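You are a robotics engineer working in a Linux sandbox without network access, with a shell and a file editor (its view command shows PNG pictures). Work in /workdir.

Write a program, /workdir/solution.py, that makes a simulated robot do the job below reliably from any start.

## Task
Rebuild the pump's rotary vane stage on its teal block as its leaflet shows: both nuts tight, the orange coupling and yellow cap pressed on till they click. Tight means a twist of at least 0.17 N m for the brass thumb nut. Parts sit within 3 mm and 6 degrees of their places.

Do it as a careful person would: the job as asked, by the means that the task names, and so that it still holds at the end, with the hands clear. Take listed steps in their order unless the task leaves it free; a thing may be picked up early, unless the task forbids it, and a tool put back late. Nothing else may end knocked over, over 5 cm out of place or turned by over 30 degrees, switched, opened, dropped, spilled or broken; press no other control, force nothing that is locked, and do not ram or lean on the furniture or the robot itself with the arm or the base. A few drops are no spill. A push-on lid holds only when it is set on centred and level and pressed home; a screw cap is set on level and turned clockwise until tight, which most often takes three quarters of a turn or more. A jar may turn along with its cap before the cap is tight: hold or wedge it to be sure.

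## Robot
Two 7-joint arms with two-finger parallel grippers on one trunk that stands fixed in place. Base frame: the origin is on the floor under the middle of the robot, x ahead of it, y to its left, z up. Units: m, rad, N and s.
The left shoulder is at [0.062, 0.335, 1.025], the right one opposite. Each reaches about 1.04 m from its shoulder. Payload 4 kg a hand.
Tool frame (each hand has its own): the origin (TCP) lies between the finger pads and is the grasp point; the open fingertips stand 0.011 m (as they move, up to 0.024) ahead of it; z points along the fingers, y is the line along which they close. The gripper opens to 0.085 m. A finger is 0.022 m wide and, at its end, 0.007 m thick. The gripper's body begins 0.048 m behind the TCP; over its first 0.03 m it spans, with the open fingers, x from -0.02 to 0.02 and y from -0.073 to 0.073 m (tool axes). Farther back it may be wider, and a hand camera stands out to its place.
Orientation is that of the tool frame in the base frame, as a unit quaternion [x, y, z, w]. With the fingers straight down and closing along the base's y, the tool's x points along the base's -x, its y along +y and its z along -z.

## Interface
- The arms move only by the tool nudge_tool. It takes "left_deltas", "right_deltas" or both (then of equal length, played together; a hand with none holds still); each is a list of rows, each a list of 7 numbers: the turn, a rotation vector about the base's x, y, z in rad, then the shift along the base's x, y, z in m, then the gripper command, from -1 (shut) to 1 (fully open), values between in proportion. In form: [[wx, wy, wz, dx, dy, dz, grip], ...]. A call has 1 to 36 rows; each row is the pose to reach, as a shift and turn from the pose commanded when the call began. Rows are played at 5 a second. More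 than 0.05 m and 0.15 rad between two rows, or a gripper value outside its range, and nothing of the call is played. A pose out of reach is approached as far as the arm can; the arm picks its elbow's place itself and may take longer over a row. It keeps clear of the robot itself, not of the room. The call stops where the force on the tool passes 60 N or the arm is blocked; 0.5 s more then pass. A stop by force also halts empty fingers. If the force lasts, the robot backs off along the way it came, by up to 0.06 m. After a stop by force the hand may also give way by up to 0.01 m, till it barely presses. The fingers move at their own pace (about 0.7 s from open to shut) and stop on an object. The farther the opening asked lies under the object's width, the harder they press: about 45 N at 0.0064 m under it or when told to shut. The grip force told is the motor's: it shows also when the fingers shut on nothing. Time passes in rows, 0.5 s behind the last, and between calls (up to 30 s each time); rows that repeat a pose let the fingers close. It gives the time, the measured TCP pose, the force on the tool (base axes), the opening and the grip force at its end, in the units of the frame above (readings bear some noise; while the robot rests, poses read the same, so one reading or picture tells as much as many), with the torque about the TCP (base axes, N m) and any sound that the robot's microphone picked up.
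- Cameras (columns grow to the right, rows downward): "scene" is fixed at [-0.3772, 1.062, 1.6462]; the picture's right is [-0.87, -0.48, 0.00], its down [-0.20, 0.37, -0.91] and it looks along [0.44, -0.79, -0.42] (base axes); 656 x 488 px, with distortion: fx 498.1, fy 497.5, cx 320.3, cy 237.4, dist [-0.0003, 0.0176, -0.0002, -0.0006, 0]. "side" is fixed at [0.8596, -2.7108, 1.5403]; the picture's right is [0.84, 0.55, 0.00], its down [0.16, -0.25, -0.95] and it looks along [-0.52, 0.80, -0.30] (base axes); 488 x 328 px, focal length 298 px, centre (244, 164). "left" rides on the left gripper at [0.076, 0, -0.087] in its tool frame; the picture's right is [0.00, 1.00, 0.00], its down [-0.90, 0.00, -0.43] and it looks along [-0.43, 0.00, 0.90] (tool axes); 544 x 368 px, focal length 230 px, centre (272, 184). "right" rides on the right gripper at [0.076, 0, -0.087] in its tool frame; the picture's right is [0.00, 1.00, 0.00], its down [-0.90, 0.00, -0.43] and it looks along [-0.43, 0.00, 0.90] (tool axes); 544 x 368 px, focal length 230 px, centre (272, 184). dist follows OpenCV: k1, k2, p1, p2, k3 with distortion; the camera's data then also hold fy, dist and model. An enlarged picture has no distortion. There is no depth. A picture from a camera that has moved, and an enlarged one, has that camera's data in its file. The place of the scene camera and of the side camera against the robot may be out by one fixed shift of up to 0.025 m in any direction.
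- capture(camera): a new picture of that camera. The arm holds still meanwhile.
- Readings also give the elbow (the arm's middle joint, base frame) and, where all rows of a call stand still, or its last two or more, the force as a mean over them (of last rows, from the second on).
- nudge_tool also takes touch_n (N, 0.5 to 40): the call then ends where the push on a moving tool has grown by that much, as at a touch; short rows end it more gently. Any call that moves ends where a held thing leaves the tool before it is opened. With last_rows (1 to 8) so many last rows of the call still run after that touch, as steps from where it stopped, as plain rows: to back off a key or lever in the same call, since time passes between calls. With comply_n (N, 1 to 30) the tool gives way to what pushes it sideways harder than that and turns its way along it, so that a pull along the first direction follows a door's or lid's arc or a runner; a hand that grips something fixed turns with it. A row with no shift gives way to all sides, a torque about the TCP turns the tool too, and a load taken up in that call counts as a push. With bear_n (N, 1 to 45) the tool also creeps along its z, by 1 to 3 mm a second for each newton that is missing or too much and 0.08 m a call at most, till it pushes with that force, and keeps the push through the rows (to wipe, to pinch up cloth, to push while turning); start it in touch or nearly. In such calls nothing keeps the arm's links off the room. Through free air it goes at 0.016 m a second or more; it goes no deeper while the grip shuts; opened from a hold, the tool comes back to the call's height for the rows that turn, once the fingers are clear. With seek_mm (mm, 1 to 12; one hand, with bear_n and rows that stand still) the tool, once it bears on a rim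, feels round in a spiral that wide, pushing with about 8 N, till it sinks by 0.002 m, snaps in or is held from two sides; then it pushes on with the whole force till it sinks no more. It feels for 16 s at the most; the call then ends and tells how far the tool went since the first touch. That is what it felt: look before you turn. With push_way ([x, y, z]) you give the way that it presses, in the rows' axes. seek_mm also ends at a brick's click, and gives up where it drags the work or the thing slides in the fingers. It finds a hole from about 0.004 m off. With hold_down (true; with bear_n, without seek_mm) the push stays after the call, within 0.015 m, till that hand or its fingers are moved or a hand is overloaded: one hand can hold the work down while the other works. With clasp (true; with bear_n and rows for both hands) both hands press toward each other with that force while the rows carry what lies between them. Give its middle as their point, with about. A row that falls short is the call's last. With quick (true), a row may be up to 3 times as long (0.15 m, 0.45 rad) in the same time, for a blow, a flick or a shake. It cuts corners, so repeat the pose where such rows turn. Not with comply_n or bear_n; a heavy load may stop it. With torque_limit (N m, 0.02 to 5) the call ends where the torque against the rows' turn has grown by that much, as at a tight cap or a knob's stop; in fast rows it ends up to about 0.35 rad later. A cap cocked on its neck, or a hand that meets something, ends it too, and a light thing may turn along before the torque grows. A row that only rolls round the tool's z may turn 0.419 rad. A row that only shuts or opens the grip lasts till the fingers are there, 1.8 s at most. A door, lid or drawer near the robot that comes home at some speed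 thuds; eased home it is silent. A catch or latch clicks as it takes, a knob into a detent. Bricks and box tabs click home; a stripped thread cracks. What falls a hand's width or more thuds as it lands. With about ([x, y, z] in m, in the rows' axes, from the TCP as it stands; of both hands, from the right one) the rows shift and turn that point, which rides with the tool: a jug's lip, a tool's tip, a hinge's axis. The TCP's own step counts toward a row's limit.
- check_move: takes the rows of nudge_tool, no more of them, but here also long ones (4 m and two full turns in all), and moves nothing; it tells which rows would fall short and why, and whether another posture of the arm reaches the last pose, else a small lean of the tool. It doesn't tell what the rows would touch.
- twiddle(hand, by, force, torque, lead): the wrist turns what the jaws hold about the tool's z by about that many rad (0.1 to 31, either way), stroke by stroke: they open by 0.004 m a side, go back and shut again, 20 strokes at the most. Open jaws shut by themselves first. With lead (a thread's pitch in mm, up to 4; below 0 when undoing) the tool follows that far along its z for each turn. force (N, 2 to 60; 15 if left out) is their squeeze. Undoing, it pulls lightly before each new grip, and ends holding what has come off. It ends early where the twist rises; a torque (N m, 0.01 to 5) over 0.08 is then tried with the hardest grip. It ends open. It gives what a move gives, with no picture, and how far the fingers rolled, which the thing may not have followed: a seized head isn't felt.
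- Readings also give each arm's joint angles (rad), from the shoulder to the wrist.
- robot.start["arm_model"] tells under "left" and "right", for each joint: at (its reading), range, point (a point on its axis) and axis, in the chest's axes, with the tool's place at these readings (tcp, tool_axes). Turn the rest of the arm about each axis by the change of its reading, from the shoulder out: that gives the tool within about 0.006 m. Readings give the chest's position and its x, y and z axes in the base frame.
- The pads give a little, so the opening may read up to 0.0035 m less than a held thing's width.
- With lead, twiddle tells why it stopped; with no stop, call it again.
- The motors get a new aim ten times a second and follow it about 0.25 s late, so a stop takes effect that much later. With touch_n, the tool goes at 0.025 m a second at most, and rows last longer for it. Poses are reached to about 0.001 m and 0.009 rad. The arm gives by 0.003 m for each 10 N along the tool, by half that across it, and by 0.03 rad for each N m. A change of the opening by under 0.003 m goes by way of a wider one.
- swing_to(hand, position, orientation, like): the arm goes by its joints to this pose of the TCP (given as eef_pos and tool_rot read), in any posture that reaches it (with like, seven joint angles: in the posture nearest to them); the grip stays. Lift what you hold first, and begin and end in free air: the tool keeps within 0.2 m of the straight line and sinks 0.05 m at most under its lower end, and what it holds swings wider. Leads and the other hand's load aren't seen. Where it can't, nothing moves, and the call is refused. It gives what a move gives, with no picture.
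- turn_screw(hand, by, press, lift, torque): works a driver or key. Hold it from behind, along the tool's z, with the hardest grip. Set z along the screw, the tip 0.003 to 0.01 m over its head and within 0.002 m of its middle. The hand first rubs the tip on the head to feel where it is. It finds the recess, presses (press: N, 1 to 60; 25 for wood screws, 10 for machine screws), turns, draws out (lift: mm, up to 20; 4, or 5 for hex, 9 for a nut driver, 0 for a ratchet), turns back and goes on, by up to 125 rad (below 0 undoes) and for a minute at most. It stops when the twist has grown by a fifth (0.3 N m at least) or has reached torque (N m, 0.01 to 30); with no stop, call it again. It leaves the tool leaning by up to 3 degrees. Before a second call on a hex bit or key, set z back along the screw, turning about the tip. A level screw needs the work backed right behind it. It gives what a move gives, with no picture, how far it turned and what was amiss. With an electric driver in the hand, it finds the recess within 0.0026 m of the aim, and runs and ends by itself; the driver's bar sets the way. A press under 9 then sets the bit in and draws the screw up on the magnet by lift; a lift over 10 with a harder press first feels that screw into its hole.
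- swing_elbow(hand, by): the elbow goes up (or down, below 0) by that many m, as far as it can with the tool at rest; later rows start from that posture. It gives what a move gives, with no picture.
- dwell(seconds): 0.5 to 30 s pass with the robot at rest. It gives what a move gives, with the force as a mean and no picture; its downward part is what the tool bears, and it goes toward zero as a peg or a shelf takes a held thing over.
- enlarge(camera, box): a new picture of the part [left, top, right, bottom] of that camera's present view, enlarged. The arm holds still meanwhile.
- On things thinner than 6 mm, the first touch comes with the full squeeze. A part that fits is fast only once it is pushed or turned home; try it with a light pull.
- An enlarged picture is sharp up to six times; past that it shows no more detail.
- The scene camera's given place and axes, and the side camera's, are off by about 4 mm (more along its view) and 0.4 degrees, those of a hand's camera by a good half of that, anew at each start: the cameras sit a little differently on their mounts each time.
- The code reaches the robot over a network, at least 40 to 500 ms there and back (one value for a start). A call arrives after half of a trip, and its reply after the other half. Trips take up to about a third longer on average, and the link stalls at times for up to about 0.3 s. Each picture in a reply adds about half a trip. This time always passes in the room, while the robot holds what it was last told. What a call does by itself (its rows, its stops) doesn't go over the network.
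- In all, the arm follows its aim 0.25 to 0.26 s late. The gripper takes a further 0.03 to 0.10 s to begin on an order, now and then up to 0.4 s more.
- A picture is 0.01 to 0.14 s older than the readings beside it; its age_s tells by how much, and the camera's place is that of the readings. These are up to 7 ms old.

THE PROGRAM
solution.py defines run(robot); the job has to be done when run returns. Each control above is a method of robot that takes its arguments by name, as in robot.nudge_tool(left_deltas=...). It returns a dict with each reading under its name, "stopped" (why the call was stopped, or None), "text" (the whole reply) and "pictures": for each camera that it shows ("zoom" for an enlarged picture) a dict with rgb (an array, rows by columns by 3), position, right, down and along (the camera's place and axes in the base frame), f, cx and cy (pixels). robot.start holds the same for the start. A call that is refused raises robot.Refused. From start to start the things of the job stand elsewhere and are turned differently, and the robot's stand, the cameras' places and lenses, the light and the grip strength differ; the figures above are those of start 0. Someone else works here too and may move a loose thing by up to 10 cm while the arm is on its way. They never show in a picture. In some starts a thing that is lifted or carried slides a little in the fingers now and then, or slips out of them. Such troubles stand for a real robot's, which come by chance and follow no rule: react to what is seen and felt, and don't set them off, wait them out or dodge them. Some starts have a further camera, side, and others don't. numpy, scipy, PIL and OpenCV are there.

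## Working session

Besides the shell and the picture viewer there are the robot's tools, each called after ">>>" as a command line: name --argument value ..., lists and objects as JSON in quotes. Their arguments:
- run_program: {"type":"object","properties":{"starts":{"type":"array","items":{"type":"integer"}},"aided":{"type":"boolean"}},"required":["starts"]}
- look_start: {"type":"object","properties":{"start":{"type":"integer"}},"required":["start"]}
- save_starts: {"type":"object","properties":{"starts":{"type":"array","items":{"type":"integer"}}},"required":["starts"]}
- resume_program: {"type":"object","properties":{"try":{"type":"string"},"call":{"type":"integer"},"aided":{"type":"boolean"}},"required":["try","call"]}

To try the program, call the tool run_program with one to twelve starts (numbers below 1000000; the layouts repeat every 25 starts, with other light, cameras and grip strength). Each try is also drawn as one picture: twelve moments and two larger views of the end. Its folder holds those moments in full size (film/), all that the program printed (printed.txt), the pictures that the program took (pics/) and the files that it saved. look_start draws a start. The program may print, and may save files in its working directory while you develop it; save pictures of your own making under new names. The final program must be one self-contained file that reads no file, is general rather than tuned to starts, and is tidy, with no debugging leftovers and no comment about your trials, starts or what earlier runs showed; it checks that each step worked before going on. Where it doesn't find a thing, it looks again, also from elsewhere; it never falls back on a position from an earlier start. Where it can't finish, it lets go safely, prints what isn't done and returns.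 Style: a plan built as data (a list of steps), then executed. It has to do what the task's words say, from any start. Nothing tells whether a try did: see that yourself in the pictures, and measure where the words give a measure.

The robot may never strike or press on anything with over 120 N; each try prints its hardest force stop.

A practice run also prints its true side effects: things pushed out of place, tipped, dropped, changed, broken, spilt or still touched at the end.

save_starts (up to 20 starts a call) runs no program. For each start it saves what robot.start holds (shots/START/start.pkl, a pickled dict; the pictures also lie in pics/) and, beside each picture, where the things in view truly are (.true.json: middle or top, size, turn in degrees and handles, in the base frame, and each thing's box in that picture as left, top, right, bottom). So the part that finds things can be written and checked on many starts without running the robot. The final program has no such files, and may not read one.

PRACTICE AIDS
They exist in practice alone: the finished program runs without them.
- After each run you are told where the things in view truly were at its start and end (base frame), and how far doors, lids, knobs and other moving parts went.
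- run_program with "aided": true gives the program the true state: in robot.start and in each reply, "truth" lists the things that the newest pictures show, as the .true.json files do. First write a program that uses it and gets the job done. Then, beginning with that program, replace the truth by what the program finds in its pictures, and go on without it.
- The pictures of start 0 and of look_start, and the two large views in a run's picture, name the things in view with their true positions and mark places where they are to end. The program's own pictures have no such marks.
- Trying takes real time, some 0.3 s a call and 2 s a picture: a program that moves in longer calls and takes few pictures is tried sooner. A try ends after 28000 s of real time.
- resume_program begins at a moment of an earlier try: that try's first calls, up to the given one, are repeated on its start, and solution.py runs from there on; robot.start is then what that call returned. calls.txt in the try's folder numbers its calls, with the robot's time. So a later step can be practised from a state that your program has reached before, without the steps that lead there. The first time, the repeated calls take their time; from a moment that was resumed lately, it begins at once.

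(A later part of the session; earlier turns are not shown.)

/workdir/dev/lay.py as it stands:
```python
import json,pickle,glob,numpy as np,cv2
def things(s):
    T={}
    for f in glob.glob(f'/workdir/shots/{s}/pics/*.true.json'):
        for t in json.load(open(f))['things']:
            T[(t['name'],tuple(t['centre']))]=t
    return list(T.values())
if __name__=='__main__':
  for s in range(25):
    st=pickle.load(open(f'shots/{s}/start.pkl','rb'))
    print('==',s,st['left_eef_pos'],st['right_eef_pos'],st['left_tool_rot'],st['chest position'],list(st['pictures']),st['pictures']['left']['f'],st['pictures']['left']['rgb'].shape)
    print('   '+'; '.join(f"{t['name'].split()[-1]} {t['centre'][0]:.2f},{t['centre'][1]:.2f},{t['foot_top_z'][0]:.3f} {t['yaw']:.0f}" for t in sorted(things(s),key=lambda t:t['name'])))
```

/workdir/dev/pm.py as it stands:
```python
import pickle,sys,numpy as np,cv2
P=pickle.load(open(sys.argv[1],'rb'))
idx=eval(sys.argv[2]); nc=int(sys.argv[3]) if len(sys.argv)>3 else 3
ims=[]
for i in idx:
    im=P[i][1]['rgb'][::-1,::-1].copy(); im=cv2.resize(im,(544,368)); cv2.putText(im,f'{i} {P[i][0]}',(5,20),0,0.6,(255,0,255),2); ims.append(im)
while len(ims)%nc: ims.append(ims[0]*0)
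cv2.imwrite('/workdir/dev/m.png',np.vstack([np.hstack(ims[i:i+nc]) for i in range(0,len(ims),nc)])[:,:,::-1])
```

View /workdir/dev/m.png

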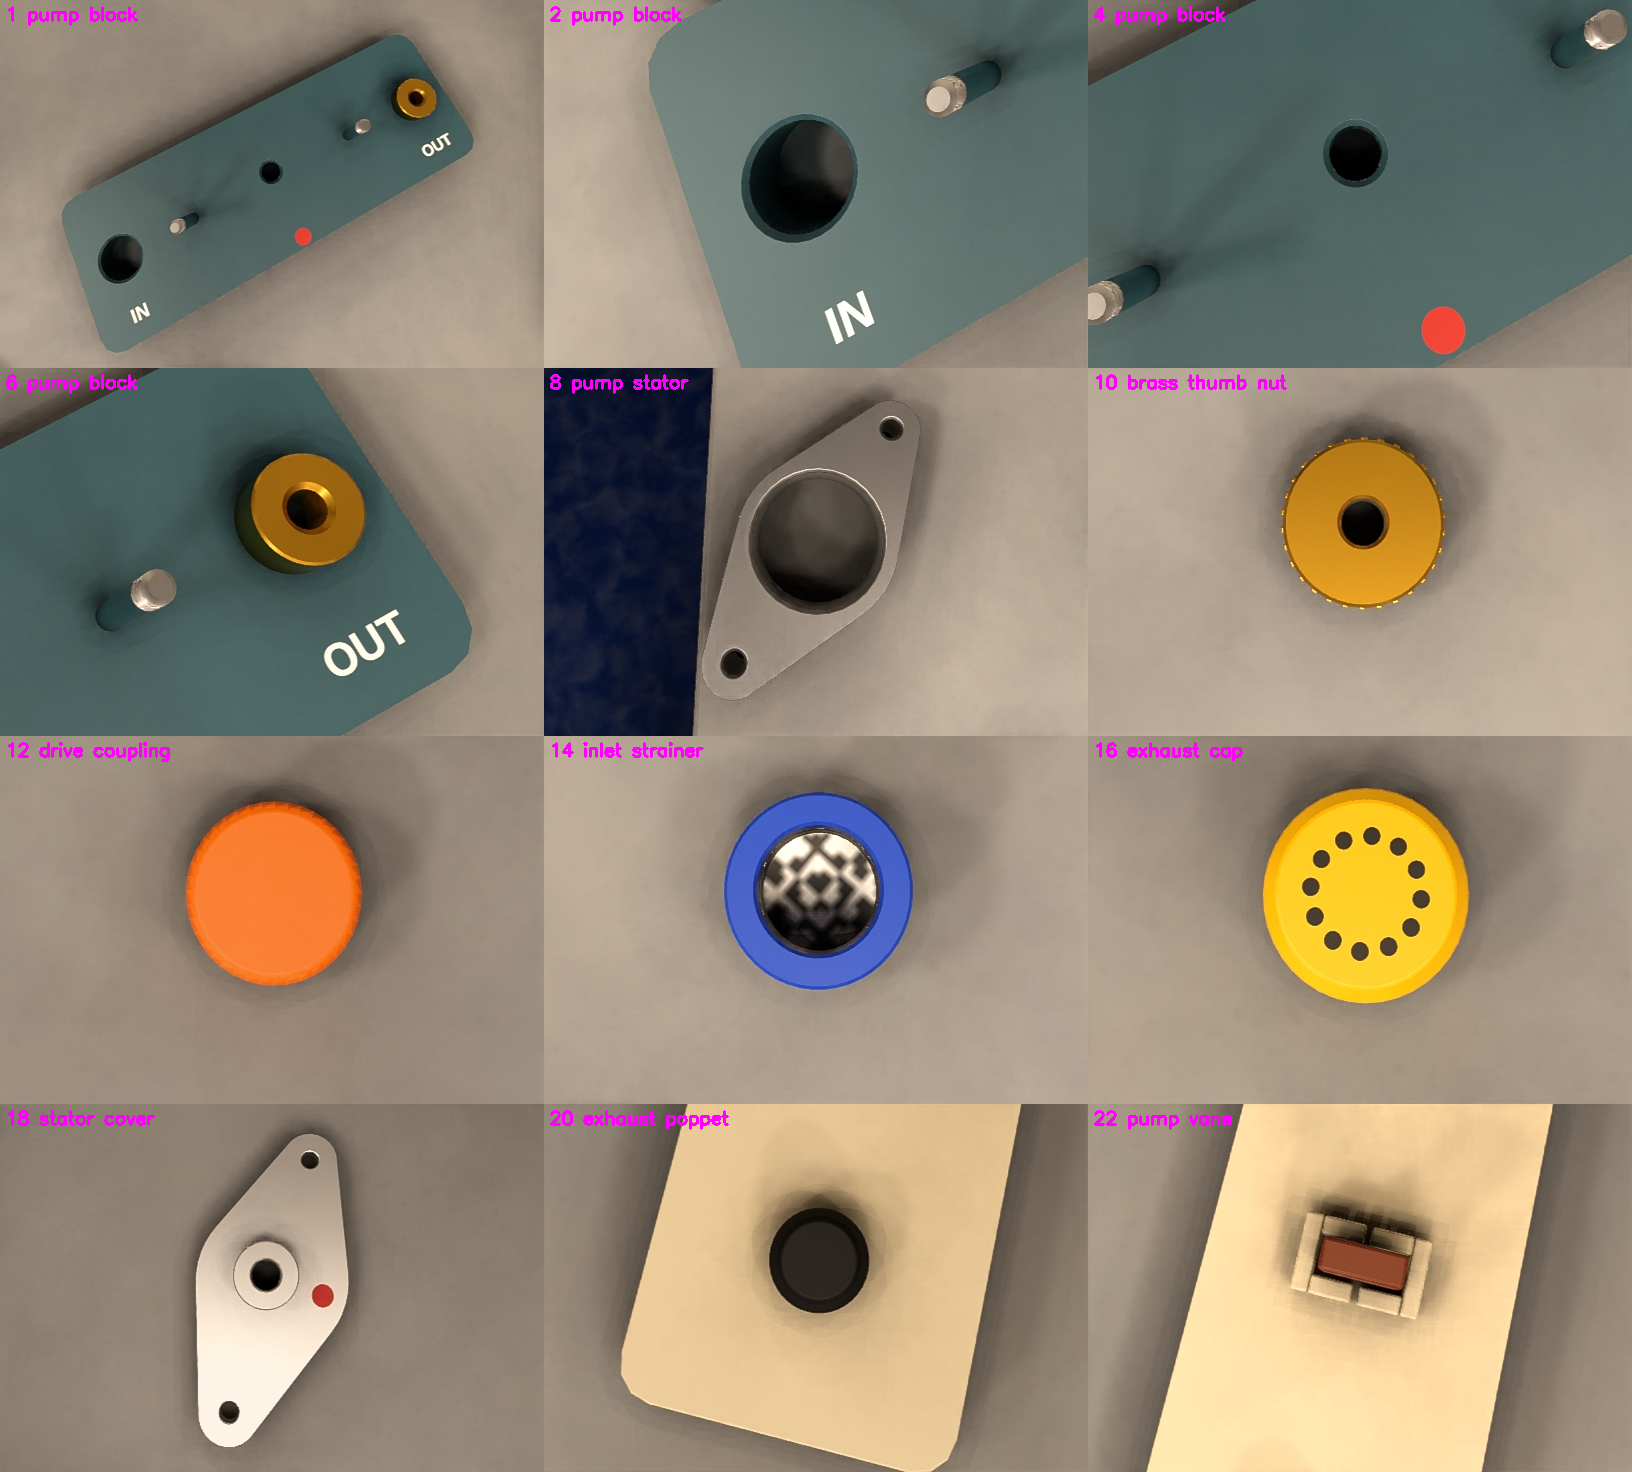

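```bash
cd /workdir; python3 dev/pm.py runs/005_start5/parts.pkl "[24,26,27,29,31,49]"
```

```text
(no output)
```

View /workdir/dev/m.png

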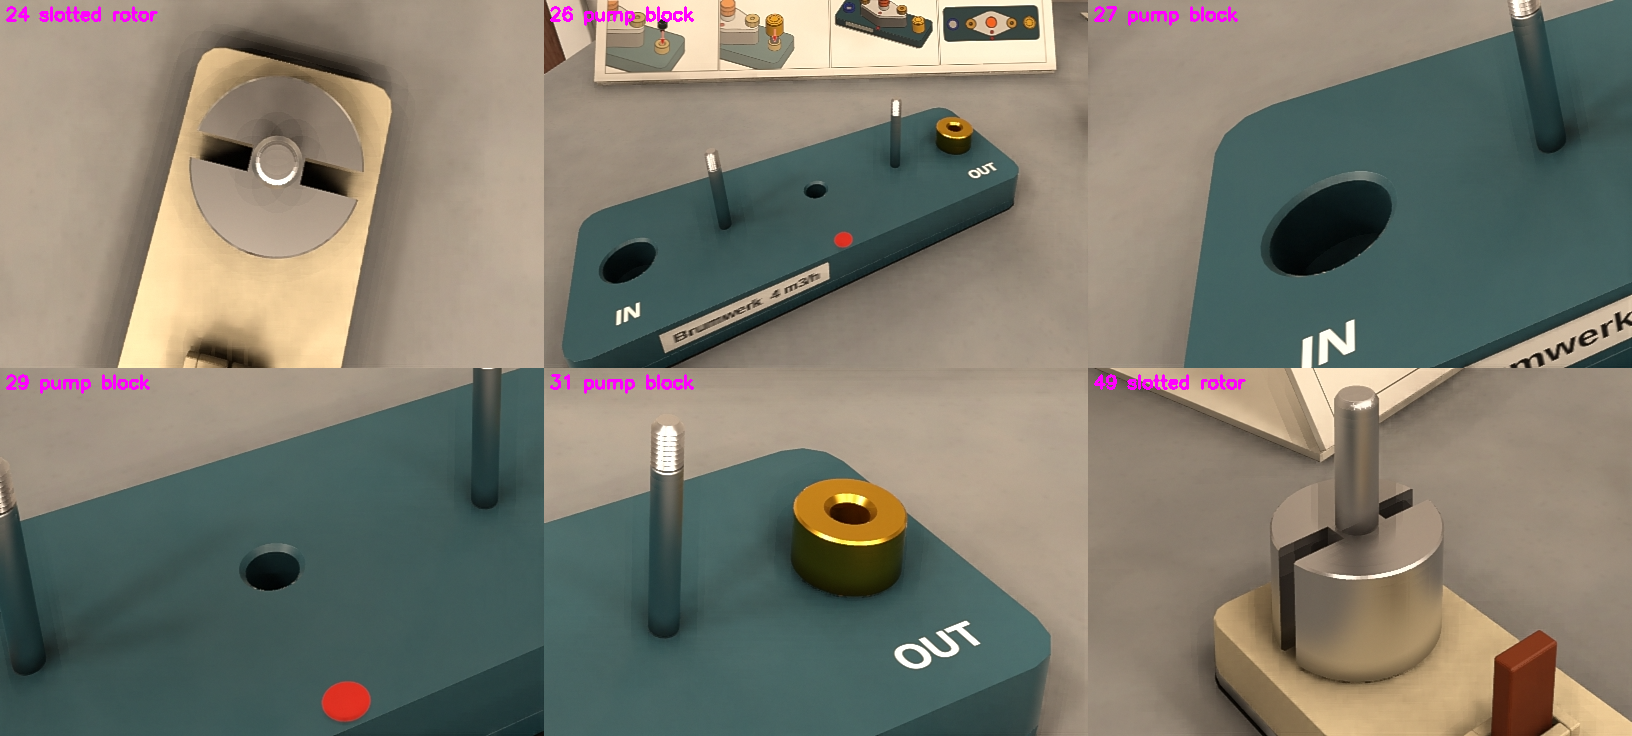

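```bash
cd /workdir; cat > dev/t1.py <<'E'
import pickle,numpy as np,sys
sys.path.insert(0,'dev')
from lay import things
from scipy.spatial.transform import Rotation as Rot
np.set_printoptions(precision=4,suppress=True,linewidth=200)
for s in range(25):
    st=pickle.load(open(f'shots/{s}/start.pkl','rb'))
    o=''
    if s<4:
      for h in ('left','right'):
        p=st['pictures'][h]; R=Rot.from_quat(st[h+'_tool_rot']).as_matrix()
        print(h,R.T@(p['position']-st[h+'_eef_pos']),R.T@p['along'],st[h+'_joint angles'])
    for t in things(s):
        n=t['name'].split()[-1]
        if n in('leaflet','stand','cup','lid','flask','bung','ring'): continue
        d=[np.hypot(t['centre'][0]-0.062,t['centre'][1]-y) for y in (0.335,-0.335)]
        if min(d)>0.69 or n=='block': o+=f' {n} {d[0]:.2f}/{d[1]:.2f}'
    print(s,o)
P=pickle.load(open('runs/005_start5/parts.pkl','rb'))
print(P[0][2].keys(), P[0][2]['text'])
E
python3 dev/t1.py
```

```text
left [ 0.0755  0.0002 -0.0868] [-0.4306  0.0003  0.9025] [0.342, 0.398, 0.607, 1.485, -0.23, 1.33, -2.857]
right [ 0.0749 -0.001  -0.0867] [-0.4306  0.0004  0.9026] [0.164, 0.387, -0.534, 1.414, 0.197, 1.393, 2.44]
0  block 0.68/0.79 rotor 0.79/0.82 vane 0.76/0.73 vane 0.77/0.78 nut 0.70/0.94
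left [ 0.0758 -0.0001 -0.0871] [-0.4303  0.0017  0.9027] [-0.698, 0.721, -1.302, 1.51, 0.696, 1.44, 2.512]
right [ 0.0767  0.     -0.0869] [-0.4309  0.0011  0.9025] [-0.077, 0.588, -0.735, 1.414, 0.398, 1.292, 2.457]
1  block 0.61/0.64 rotor 0.79/0.74 vane 0.77/0.70 strainer 0.71/0.81
left [ 0.0758  0.0002 -0.087 ] [-0.43   -0.001   0.9028] [-0.81, 0.466, -1.297, 1.585, 0.452, 1.435, 2.62]
right [ 0.0745  0.     -0.0869] [-0.431  -0.0001  0.9024] [0.405, 0.435, -0.284, 1.379, 0.12, 1.344, 2.449]
2  block 0.53/0.70 rotor 0.77/0.86 vane 0.72/0.76 vane 0.74/0.81 poppet 0.69/0.71
left [ 0.0758 -0.0003 -0.0869] [-0.4308  0.0013  0.9025] [0.19, 0.396, 0.885, 1.349, -0.304, 1.534, -2.475]
right [ 0.077  -0.0006 -0.087 ] [-0.4304 -0.0001  0.9027] [0.454, 0.478, -0.264, 1.389, 0.124, 1.29, 2.419]
3  block 0.55/0.78 rotor 0.76/0.86 vane 0.70/0.77 vane 0.73/0.81
4  block 0.61/0.66 rotor 0.85/0.83 vane 0.80/0.73 vane 0.82/0.78 coupling 0.73/0.78
5  block 0.78/0.48
6  block 0.58/0.75 rotor 0.78/0.87 vane 0.71/0.77 vane 0.74/0.82
7  block 0.57/0.76 coupling 0.74/0.80
8  block 0.55/0.77 rotor 0.72/0.79 coupling 0.81/0.84
9  block 0.57/0.67 rotor 0.82/0.73 nut 0.73/0.82 cap 0.71/0.77
10  block 0.60/0.77 rotor 0.81/0.81 vane 0.75/0.71 vane 0.78/0.76 coupling 0.80/0.91
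11  block 0.59/0.79 rotor 0.74/0.85 vane 0.71/0.76 vane 0.72/0.80 poppet 0.69/0.71
12  block 0.72/0.44
13  block 0.54/0.75 rotor 0.70/0.82 nut 0.82/0.83
14  block 0.76/0.54
15  block 0.54/0.66 rotor 0.81/0.78 vane 0.80/0.73 nut 0.76/0.78
16  block 0.46/0.71 rotor 0.76/0.81 vane 0.71/0.71 vane 0.73/0.76
17  block 0.73/0.44
18  block 0.59/0.75 rotor 0.72/0.83 vane 0.69/0.78 coupling 0.82/0.86
19  block 0.72/0.42
20  block 0.57/0.67 rotor 0.77/0.79 vane 0.76/0.70 vane 0.76/0.74
21  block 0.66/0.64 rotor 0.85/0.73 cap 0.77/0.78
22  block 0.68/0.67 rotor 0.89/0.83 vane 0.85/0.73 vane 0.87/0.78
23  block 0.54/0.72 rotor 0.74/0.82 vane 0.69/0.72 vane 0.71/0.77
24  block 0.49/0.61
dict_keys(['stopped', 'text', 'taken', 'truth']) taken
```

```bash
cd /workdir; cat > dev/rec.py <<'E'

import pickle as _pk, time as _tm, cv2 as _cv
class Rec:
    """development recorder"""
    def __init__(s, robot):
        s._r=robot; s.start=robot.start; s.Refused=robot.Refused; s.n=0; s._f=open('log.pkl','wb'); s._put('start',{},robot.start); s.last=robot.start
    def _put(s,name,kw,r):
        q=dict(r); q['pictures']={k:{a:b for a,b in v.items() if a!='rgb'} for k,v in r.get('pictures',{}).items()}
        _pk.dump((s.n,name,kw,q),s._f); s._f.flush()
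    def note(s,tag,data): _pk.dump((s.n,'note',tag,data),s._f); s._f.flush()
    def __getattr__(s,name):
        def call(**kw):
            r=getattr(s._r,name)(**kw); s.n+=1; s._put(name,kw,r); s.last=r; return r
        return call
E
cat > dev/logs.py <<'E'
import pickle,glob,cv2,numpy as np
np.set_printoptions(precision=4,suppress=True,linewidth=200)
def rundir(n):
    return sorted(glob.glob(f'/workdir/runs/{int(n):03d}_*'))[0] if str(n).isdigit() else n
def load(n):
    d=rundir(n); f=open(d+'/log.pkl','rb'); L=[]
    while True:
        try: L.append(pickle.load(f))
        except Exception: break
    return L
def pic(n,e):
    k=list(e[3]['pictures'])[0]; p=dict(e[3]['pictures'][k]); p['rgb']=cv2.imread(f'{rundir(n)}/pics/{e[0]:03d}_{k}.png')[:,:,::-1].copy(); return p
E
cat > dev/explib.py <<'E'
import numpy as np, cv2
from scipy.spatial.transform import Rotation as Rot
np.set_printoptions(precision=4,suppress=True,linewidth=200)
SH={'left':np.array([0.062,0.335,1.025]),'right':np.array([0.062,-0.335,1.025])}
def wrap(a): return (a+np.pi)%(2*np.pi)-np.pi
def tool(psi,tilt=0): return Rot.from_euler('z',psi)*Rot.from_euler('y',-tilt)*Rot.from_quat([1,0,0,0])
class X:
    def __init__(s,robot):
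        s.r=robot; s.last=robot.start; s.grip={'left':1,'right':1}
    def pose(s,h): return np.array(s.last[h+'_eef_pos']),Rot.from_quat(s.last[h+'_tool_rot'])
    def rows(s,h,rows,**kw):
        s.last=s.r.nudge_tool(**{h+'_deltas':[[float(x) for x in r] for r in rows]},**kw); return s.last
    def go(s,h,p,psi,tilt=0,step=0.045,**kw):
        p0,R0=s.pose(h); p=np.array(p,float); d=p-p0
        x=R0.apply([1,0,0]); psi0=np.arctan2(x[1],x[0])
        az0=np.arctan2(*(p0-SH[h])[1::-1]); az1=np.arctan2(*(p-SH[h])[1::-1])
        tw=s.last[h+'_joint angles'][6]*(-1 if h=='left' else 1)
        psi0=az0+tw+wrap(psi0-az0-tw); psi1=az1+wrap(psi-az1)
        A=Rot.from_euler('z',-psi0)*R0; w=(tool(0,tilt)*A.inv()).as_rotvec()
        n=int(max(1,np.ceil(np.linalg.norm(d)/step),np.ceil(np.hypot(psi1-psi0,np.linalg.norm(w))/0.145)))
        if abs(psi1-psi0)>3.0:
            s.go(h,p0+d/2,(psi0+psi1)/2,tilt); return s.go(h,p,psi,tilt)
        rows=[[*(Rot.from_euler('z',psi0+(psi1-psi0)*k/n)*Rot.from_rotvec(w*k/n)*A*R0.inv()).as_rotvec(),*(d*k/n),s.grip[h]] for k in range(1,n+1)]
        s.rows(h,rows,**kw)
        q,R=s.pose(h)
        print('go',h,p,'err',(q-p)*1000,(R*tool(psi,tilt).inv()).as_rotvec(),s.last['stopped'],s.last[h+'_joint angles'],[l for l in s.last['text'].split('\n') if 'reach' in l])
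        return s.last
    def cap(s,h): return s.r.capture(camera=h)['pictures'][h]
    def zoom(s,h,box): return s.r.enlarge(camera=h,box=[int(b) for b in box])['pictures']['zoom']
    def cam(s,h):
        p,R=s.pose(h); return dict(position=p+R.apply([0.076,0,-0.087]),right=R.apply([0,1,0]),down=R.apply([-0.9026,0,-0.4305]),along=R.apply([-0.4305,0,0.9026]),f=229.6,cx=272,cy=184)
def proj(p,P):
    d=np.asarray(P,float)-p['position']; z=d@p['along']
    return np.stack([p['cx']+p['f']*(d@p['right'])/z,p['cy']+p['f']*(d@p['down'])/z],-1)
def zo(x,h,P,size,tag=None):
    p=x.cam(h)
    c=proj(p,P); d=(np.array(P)-p['position'])@p['along']; hh=min(180,max(size/d*p['f']/2,368/12)); hw=hh*544/368
    c[0]=np.clip(c[0],hw,544-hw); c[1]=np.clip(c[1],hh,368-hh)
    z=x.zoom(h,[c[0]-hw,c[1]-hh,c[0]+hw,c[1]+hh]); x.r.note('tag',tag); return z
def look(x,h,P,twist,tilt,sight,dist):
    P=np.array(P); psi=np.arctan2(*(P-SH[h])[1::-1])+np.radians(twist); R=tool(psi,np.radians(tilt)); a=np.radians(sight)
    x.go(h,P-R.apply(np.array([0.076,0,-0.087])+dist*np.array([-np.sin(a),0,np.cos(a)])),psi,np.radians(tilt))
E
cat dev/explib.py dev/rec.py > solution.py; cat >> solution.py <<'E'
def run(robot):
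    robot=Rec(robot); x=X(robot)
    T={}
    for t in robot.start['truth']: T.setdefault(t['name'],[]).append(t)
    h='right'
    x.go('left',[0.35,0.55,1.05],0.7)
    t=T['pump block'][0]; a=np.radians(t['yaw']); c=np.array(t['centre'])
    for tw,tilt,sight,dist in [(90,0,5,0.24),(90,20,20,0.26),(0,0,0,0.22),(0,0,20,0.22),(0,-20,20,0.30),(0,20,0,0.3),(-90,0,10,0.2),(-90,0,10,0.35),(-140,0,20,0.22)]:
        look(x,h,c,tw,tilt,sight,dist)
        zo(x,h,c,0.2,'block')
        for k in (-0.075,0,0.075): zo(x,h,c+k*np.array([np.cos(a),np.sin(a),0]),0.085,'block')
        r=robot.dwell(seconds=0.5); x.last=r
    for n in ['pump stator','brass thumb nut','drive coupling','inlet strainer','exhaust cap','stator cover','exhaust poppet','pump vane','slotted rotor']:
        t=T[n][0]
        for tw,tilt,sight,dist in [(0,0,0,0.22),(0,-35,25,0.27),(-80,-30,25,0.27)]:
            look(x,h,t['centre'],tw,tilt,sight,dist)
            zo(x,h,t['centre'],max(t['size'])*1.15,n)
    look(x,h,T['rotor stand'][0]['centre'],-80,0,0,0.26); zo(x,h,T['rotor stand'][0]['centre'],0.2,'stand')
E
```

```text
(no output)
```

>>> run_program --starts '[5]' --aided true

```text
start 5: the program ran to its end; ended at 126 s after 113 calls; force stops 0; side effects: none; picture: runs/006_start5/film.png
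truly, at the start (base frame, m): pump block middle [0.539, -0.284, 0.775], turned -63.0 degrees; pump stator middle [0.516, -0.046, 0.754], turned -35.0 degrees; slotted rotor middle [0.613, -0.506, 0.782], turned -104.0 degrees; pump vane middle [0.517, -0.483, 0.771], turned -104.0 degrees; pump vane middle [0.562, -0.494, 0.771], turned -104.0 degrees; stator cover middle [0.334, -0.405, 0.75], turned -19.0 degrees; inlet strainer middle [0.338, -0.251, 0.752], turned -41.0 degrees; exhaust poppet middle [0.469, -0.471, 0.757], turned -104.0 degrees; brass thumb nut middle [0.423, -0.124, 0.748], turned 95.0 degrees; brass thumb nut middle [0.405, -0.05, 0.748], turned -110.0 degrees; drive coupling middle [0.279, -0.212, 0.75], turned -64.0 degrees; exhaust cap middle [0.407, -0.25, 0.755], turned 144.0 degrees; funnel cup middle [0.45, -0.585, 0.774], turned -90.0 degrees; rotor stand middle [0.541, -0.488, 0.753], turned -104.0 degrees; rotary vane stage leaflet middle [0.801, -0.271, 0.873], turned -87.0 degrees; side-arm flask middle [0.542, -0.653, 0.792], turned 60.0 degrees
truly, at the end (base frame, m): pump block middle [0.539, -0.284, 0.775], turned -63.0 degrees; pump stator middle [0.516, -0.046, 0.754], turned -35.0 degrees; slotted rotor middle [0.613, -0.506, 0.782], turned -104.0 degrees; pump vane middle [0.517, -0.483, 0.771], turned -104.0 degrees; pump vane middle [0.562, -0.494, 0.771], turned -104.0 degrees; stator cover middle [0.334, -0.405, 0.75], turned -19.0 degrees; inlet strainer middle [0.338, -0.251, 0.752], turned -41.0 degrees; exhaust poppet middle [0.469, -0.471, 0.757], turned -104.0 degrees; brass thumb nut middle [0.423, -0.124, 0.748], turned 95.0 degrees; brass thumb nut middle [0.405, -0.05, 0.748], turned -110.0 degrees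; drive coupling middle [0.279, -0.212, 0.75], turned -64.0 degrees; exhaust cap middle [0.407, -0.25, 0.755], turned 144.0 degrees; rotor stand middle [0.541, -0.488, 0.753], turned -104.0 degrees; funnel cup middle [0.45, -0.585, 0.774], turned -90.0 degrees; side-arm flask middle [0.542, -0.653, 0.792], turned 60.0 degrees; rotary vane stage leaflet middle [0.801, -0.271, 0.873], turned -87.0 degrees
[ 0.002  -0.0003  0.0012] None [-0.044, 0.047, 0.25, 2.461, -0.023, 0.634, 0.059] []
go right [ 0.4518 -0.4353  0.8573] err [-1.5307 -0.8759  2.2744] [-0.0016 -0.0048  0.002 ] None [-0.143, 0.88, 0.227, 1.312, -0.119, 1.573, 0.133] []
go right [ 0.3254 -0.5165  0.8675] err [ 0.1437  0.7186 -3.1214] [ 0.0047 -0.0029 -0.0054] None [-0.572, 0.614, 0.529, 1.909, -0.604, 1.25, -0.202] []
go right [ 0.3969 -0.4469  0.89  ] err [ 1.3822 -0.2864  0.7   ] [-0.0059  0.001   0.003 ] None [-0.094, 0.33, 0.302, 2.04, -0.131, 0.787, 0.155] []
go right [ 0.5844 -0.5096  0.8643] err [-10.2981   2.2605   2.3744] [-0.012  -0.0314  0.0002] None [-0.319, 1.251, 0.065, 0.415, -0.045, 2.053, 0.026] ['right hand out of reach, approached as far as the arm can: row 5 (row 5: joint 6 at its end (1 is at the shoulder); short by 0.01 m and 0.035 rad)']
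go right [ 0.4525 -0.5816  0.8745] err [-1.1111  2.4311 -1.4214] [-0.0015 -0.0028 -0.0053] None [-0.723, 0.768, 0.194, 1.447, -0.531, 1.351, -0.609] []
go right [ 0.4447 -0.4595  0.904 ] err [ 1.0728 -0.4085  1.2   ] [-0.0082 -0.0007  0.0033] None [-0.332, 0.396, -0.012, 1.859, 0.016, 0.885, 0.002] []
go right [ 0.6327 -0.5206  0.8783] err [-35.5031  11.5353   4.1744] [-0.0338 -0.1165 -0.0015] None [-0.319, 1.236, 0.026, 0.358, -0.019, 2.039, 0.016] ['right hand out of reach, approached as far as the arm can: row 5 (row 5: joint 6 at its end (1 is at the shoulder); short by 0.038 m and 0.122 rad)']
go right [ 0.5014 -0.5938  0.8885] err [ 0.6025  0.8596 -0.8214] [ 0.0062  0.0044 -0.0039] None [-0.747, 0.846, 0.072, 1.215, -0.464, 1.449, -0.766] []
go right [ 0.5404 -0.4835  0.915 ] err [-0.5151 -0.7263  1.1   ] [-0.0023 -0.0017  0.0058] None [-0.38, 0.579, -0.112, 1.501, 0.072, 1.063, -0.042] []
go right [ 0.7292 -0.5421  0.8893] err [-85.7028  27.0629  11.3744] [-0.0818 -0.2672  0.0014] None [-0.312, 1.265, -0.058, 0.173, 0.056, 2.035, 0.003] ['right hand out of reach, approached as far as the arm can: row 3 (row 3: joint 6 at its end (1 is at the shoulder); short by 0.011 m and 0.035 rad)']
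go right [ 0.5989 -0.617   0.8995] err [38.2992 91.861   1.0786] [-0.1644 -0.0901  1.2516] None [-0.349, 1.283, -0.068, 0.141, 0.026, 2.063, -0.115] ['right hand out of reach, approached as far as the arm can: row 2 (row 2: joint 6 at its end (1 is at the shoulder); short by 0.012 m and 0.14 rad)']
go right [ 0.5512 -0.4127  0.926 ] err [ 0.5983 -0.9122 -1.3   ] [-0.0075 -0.0066  0.0002] None [-0.044, 0.552, 0.194, 1.52, -0.106, 1.073, -1.445] []
```

```bash
cd /workdir; head -12 runs/006_start5/printed.txt | cut -c1-200; cat > dev/t2.py <<'E'
import sys; sys.path.insert(0,'dev')
from logs import *
from scipy.spatial.transform import Rotation as Rot
L=load(6); last=None; k=0
for e in L[:62]:
    if e[1] in('nudge_tool','dwell'):
        last=e[3]; k=0
        print(e[1],last['right_eef_pos'],last['right_tool_rot'],last['right_contact_force'])
    if e[1]=='enlarge':
        p=e[3]['pictures']['zoom']; R=Rot.from_quat(last['right_tool_rot']).as_matrix(); k+=1
        if k in(1,4): print('    ',R.T@(p['position']-last['right_eef_pos']),R.T@p['along'],R.T@p['right'],p['f'],p['cx'],p['cy'],e[2]['box'])
ims=[]
for a,b in zip(L,L[1:]):
    if a[1]=='enlarge' and b[3]!='block':
        im=pic(6,a)['rgb'][::-1,::-1].copy(); cv2.putText(im,f'{a[0]}',(5,30),0,1,(255,0,255),2); ims.append(cv2.resize(im,(408,276),interpolation=cv2.INTER_AREA))
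ims=[im for i,im in enumerate(ims) if i%3][:16]
cv2.imwrite('dev/m.png',np.vstack([np.hstack(ims[i:i+4]) for i in range(0,16,4)])[:,:,::-1])
E
python3 dev/t2.py
```

```text
go left [0.442  0.225  1.0258] err [-0.55  0.1  -0.9 ] [-0.0034 -0.0049 -0.0028] None [0.33, 0.229, 0.084, 1.667, -0.021, 1.241, 0.979] []
go left [0.35 0.55 1.05] err [ 0.2 -0.2  0.8] [-0.0051  0.0024  0.0042] None [-0.094, 0.159, 0.661, 1.7, -0.101, 1.323, 0.072] []
go right [ 0.4877 -0.3972  0.9968] err [ 0.122  -0.5648  0.3066] [ 0.0014  0.0037 -0.0035] None [0.077, 0.347, 0.328, 1.609, -0.117, 1.21, -0.459] []
go right [ 0.5449 -0.3388  0.9271] err [ 0.244   0.5705 -0.4867] [-0.0002  0.0028  0.0067] None [-0.162, 0.541, -0.223, 1.545, 0.131, 1.073, 1.592] []
go right [ 0.5434 -0.3254  0.9273] err [-0.3291  0.5248 -0.0532] [0.0011 0.0037 0.0034] None [-0.426, 0.621, -0.367, 1.497, -0.145, 1.141, 1.861] []
go right [ 0.4634 -0.2921  0.908 ] err [-1.1307  0.4797  0.7   ] [-0.0039 -0.0022 -0.0025] None [0.19, 0.384, 0.127, 1.864, -0.056, 0.895, 0.066] []
go right [ 0.5382 -0.2841  0.8947] err [-0.3487 -2.3197 -0.7324] [-0.0061  0.0017 -0.0005] None [0.171, 0.555, 0.122, 1.623, -0.072, 0.97, 0.08] []
go right [ 0.6301 -0.2743  0.9491] err [1.6556 1.455  1.9464] [ 0.0006 -0.0049 -0.0009] None [0.127, 1.047, 0.127, 0.501, -0.096, 1.941, 0.042] []
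go right [ 0.3956 -0.2993  0.9492] err [ 0.2493  0.5374 -1.161 ] [ 0.004  -0.007  -0.0002] None [0.218, -0.019, 0.138, 2.311, -0.023, 0.496, 0.045] []
go right [ 0.5346 -0.243   0.885 ] err [-0.6125 -0.5365 -0.6616] [ 0.0055  0.0031 -0.0005] None [0.422, 0.586, 0.384, 1.639, -0.262, 0.969, -1.412] []
go right [ 0.5374 -0.2689  1.0327] err [-1.9816  1.0631  0.9173] [-0.0012 -0.0043  0.001 ] None [0.405, 0.429, 0.433, 1.377, -0.178, 1.368, -1.435] []
go right [ 0.5395 -0.2835  0.8947] err [ 2.5761 -2.7445 -0.4324] [ 0.0029  0.0034 -0.0054] None [0.461, 0.609, 0.592, 1.62, -0.384, 1.033, -2.094] []
nudge_tool [0.4305, -0.4559, 1.0664] [0.0, 1.0, 0.0, 0.0] [-0.6, 0.4, -0.8]
nudge_tool [0.4305, -0.4557, 1.0665] [-0.001, 1.0, 0.0, 0.0] [-0.1, 0.1, 0.0]
nudge_tool [0.4878, -0.3978, 0.9971] [0.933, -0.359, -0.002, 0.0] [-0.3, 0.2, -0.1]
nudge_tool [0.5451, -0.3382, 0.9266] [0.666, 0.746, -0.001, -0.001] [-0.3, 0.3, 0.1]
     [ 0.0753  0.0015 -0.0865] [-0.431  -0.0019  0.9023] [-0.0011  1.      0.0017] 413.7 272.0 331.4 [121, 0, 423, 204]
     [ 0.0753  0.0016 -0.0866] [-0.4312 -0.0023  0.9022] [-0.0026  1.      0.0013] 1097.5 159.7 272.4 [239, 127, 352, 204]
dwell [0.545, -0.338, 0.9266] [0.667, 0.745, -0.001, -0.001] [-0.4, -0.3, -0.1]
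nudge_tool [0.5431, -0.3249, 0.9272] [0.657, 0.733, 0.115, -0.131] [0.2, -0.4, 0.0]
     [ 0.0741  0.0013 -0.0871] [-0.4294 -0.0009  0.9031] [-0.0021  1.      0.    ] 474.8 272.0 229.5 [141, 73, 403, 251]
     [ 0.0739  0.0015 -0.0871] [-0.4291 -0.0012  0.9032] [-0.0027  1.0001  0.    ] 1142.0 155.1 -9.9 [241, 186, 350, 260]
dwell [0.5434, -0.3254, 0.927] [0.658, 0.732, 0.116, -0.131] [-0.1, 0.2, 0.1]
nudge_tool [0.4623, -0.2916, 0.9087] [0.999, 0.052, 0.001, 0.002] [1.0, 1.0, -0.1]
     [ 0.0772  0.0009 -0.0868] [-0.4318  0.001   0.902 ] [ 0.001   1.     -0.0005] 366.3 272.8 293.5 [101, 0, 442, 230]
     [ 0.0772  0.001  -0.0867] [-0.4323  0.0015  0.9017] [ 0.0023  1.0001 -0.0006] 811.2 -28.3 650.0 [280, 0, 434, 103]
dwell [0.4623, -0.2918, 0.9086] [0.999, 0.053, 0.0, 0.002] [0.0, -0.5, -0.3]
nudge_tool [0.5379, -0.2864, 0.894] [0.999, 0.053, -0.001, 0.003] [0.6, -0.2, -0.7]
     [ 0.0766  0.0009 -0.0871] [-0.4307 -0.001   0.9025] [-0.0002  1.      0.001 ] 400.5 278.1 225.0 [113, 55, 424, 266]
     [ 0.0764  0.0009 -0.0872] [-0.4287 -0.0013  0.9035] [0.0003 1.0001 0.0015] 889.6 -14.7 383.5 [276, 85, 416, 180]
dwell [0.5374, -0.2865, 0.8941] [0.999, 0.053, 0.0, 0.002] [-0.2, -0.2, -0.4]
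nudge_tool [0.6318, -0.2728, 0.951] [0.984, 0.052, -0.171, 0.009] [0.0, -0.4, 0.7]
     [ 0.0773  0.0009 -0.0869] [-0.4322  0.0003  0.9018] [-0.0007  1.     -0.0007] 555.2 270.8 237.2 [160, 86, 385, 238]
     [ 0.0772  0.0008 -0.0866] [-0.4327  0.0003  0.9015] [-0.0008  1.     -0.0008] 1212.9 -31.7 387.3 [278, 111, 381, 180]
dwell [0.6316, -0.2729, 0.9505] [0.984, 0.052, -0.172, 0.009] [-0.1, -1.3, -0.5]
nudge_tool [0.3958, -0.2988, 0.948] [0.983, 0.052, 0.177, -0.011] [0.0, 1.0, 0.1]
     [ 0.0772  0.0006 -0.0861] [-0.4348 -0.      0.9005] [-0.0001  1.     -0.    ] 497.7 270.9 398.8 [147, 0, 398, 169]
     [ 0.0776  0.0007 -0.0857] [-0.4361  0.      0.8999] [-0.0004  1.     -0.0002] 1157.6 -33.0 851.9 [279, 15, 386, 88][ WARN:0@0.197] global loadsave.cpp:275 findDecoder imread_('/workdir/runs/006_start5/pics/059_zoom.png'): can't open/read file: check file path/integrity
Traceback (most recent call last):
  File "/workdir/dev/t2.py", line 15, in <module>
    im=pic(6,a)['rgb'][::-1,::-1].copy(); cv2.putText(im,f'{a[0]}',(5,30),0,1,(255,0,255),2); ims.append(cv2.resize(im,(408,276),interpolation=cv2.INTER_AREA))
       ~~~^^^^^
  File "/workdir/dev/logs.py", line 12, in pic
    k=list(e[3]['pictures'])[0]; p=dict(e[3]['pictures'][k]); p['rgb']=cv2.imread(f'{rundir(n)}/pics/{e[0]:03d}_{k}.png')[:,:,::-1].copy(); return p
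                                                                       ~~~~~~~~~~~~~~~~~~~~~~~~~~~~~~~~~~~~~~~~~~~~~~~~~~^^^^^^^^^^
TypeError: 'NoneType' object is not subscriptable
```

View /workdir/dev/m.png

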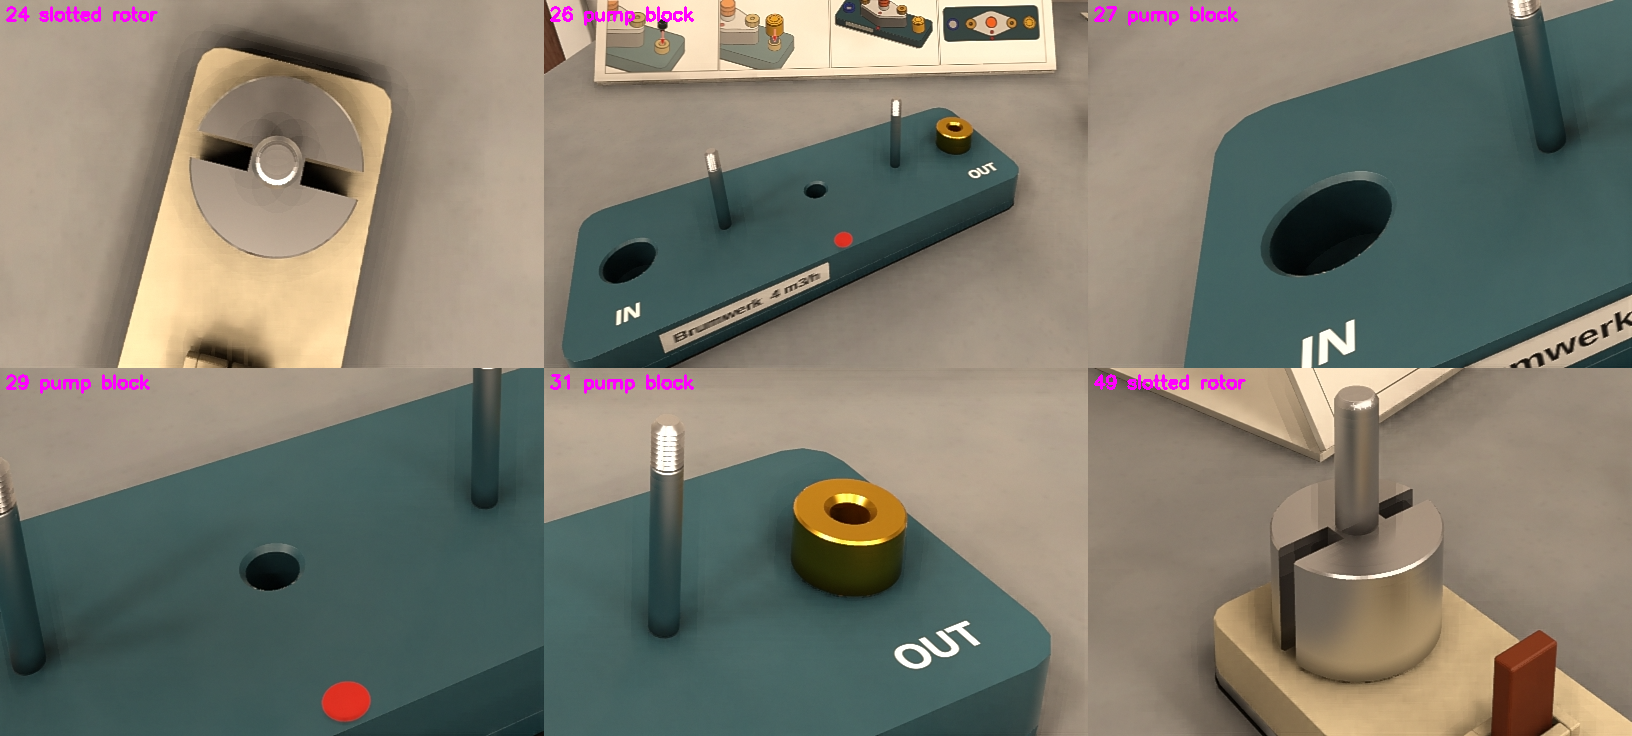

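```bash
cd /workdir; ls runs/006_start5/pics/*.png | xargs -n1 basename | tr '\n' ' '; df -h /workdir | tail -1; du -sh runs/006_start5
```

```text
000_left.png 000_right.png 000_scene.png 000_side.png 007_zoom.png 008_zoom.png 009_zoom.png 010_zoom.png 013_zoom.png 014_zoom.png 015_zoom.png 016_zoom.png 020_zoom.png 021_zoom.png 022_zoom.png 023_zoom.png 027_zoom.png 028_zoom.png 029_zoom.png 030_zoom.png 033_zoom.png 034_zoom.png 035_zoom.png 036_zoom.png 040_zoom.png 041_zoom.png 042_zoom.png 043_zoom.png 047_zoom.png 048_zoom.png 049_zoom.png 050_zoom.png 053_zoom.png 054_zoom.png 055_zoom.png 056_zoom.png 060_zoom.png 061_zoom.png 062_zoom.png 063_zoom.png 067_zoom.png 069_zoom.png 072_zoom.png 074_zoom.png 077_zoom.png 079_zoom.png 082_zoom.png 084_zoom.png 086_zoom.png 089_zoom.png 091_zoom.png 093_zoom.png 096_zoom.png 098_zoom.png 100_zoom.png 103_zoom.png 105_zoom.png 108_zoom.png 110_zoom.png 113_zoom.png 115_zoom.png 118_zoom.png 120_zoom.png 122_zoom.png 125_zoom.png 127_zoom.png 129_zoom.png 132_zoom.png /dev/vda        252G  1.6G   80G   2% /
20M	runs/006_start5
```

```bash
cd /workdir; cat > dev/logs.py <<'E'
import pickle,glob,cv2,os,numpy as np
np.set_printoptions(precision=4,suppress=True,linewidth=200)
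def rundir(n):
    return sorted(glob.glob(f'/workdir/runs/{int(n):03d}_*'))[0] if str(n).isdigit() else n
def load(n):
    d=rundir(n); f=open(d+'/log.pkl','rb'); L=[]
    while True:
        try: L.append(pickle.load(f))
        except Exception: break
    files=sorted(glob.glob(d+'/pics/*.png'),key=lambda s:int(os.path.basename(s).split('_')[0]))
    calls=[e for e in L if e[1] in('capture','enlarge')]
    for e,fn in zip(calls[::-1],files[::-1]):
        list(e[3]['pictures'].values())[0]['file']=fn
    return L
def pic(n,e):
    p=dict(list(e[3]['pictures'].values())[0])
    p['rgb']=(cv2.imdecode(p['png'],1) if 'png' in p else cv2.imread(p['file']))[:,:,::-1].copy(); return p
E
python3 dev/t2.py > /dev/null
```

```text
(no output)
```

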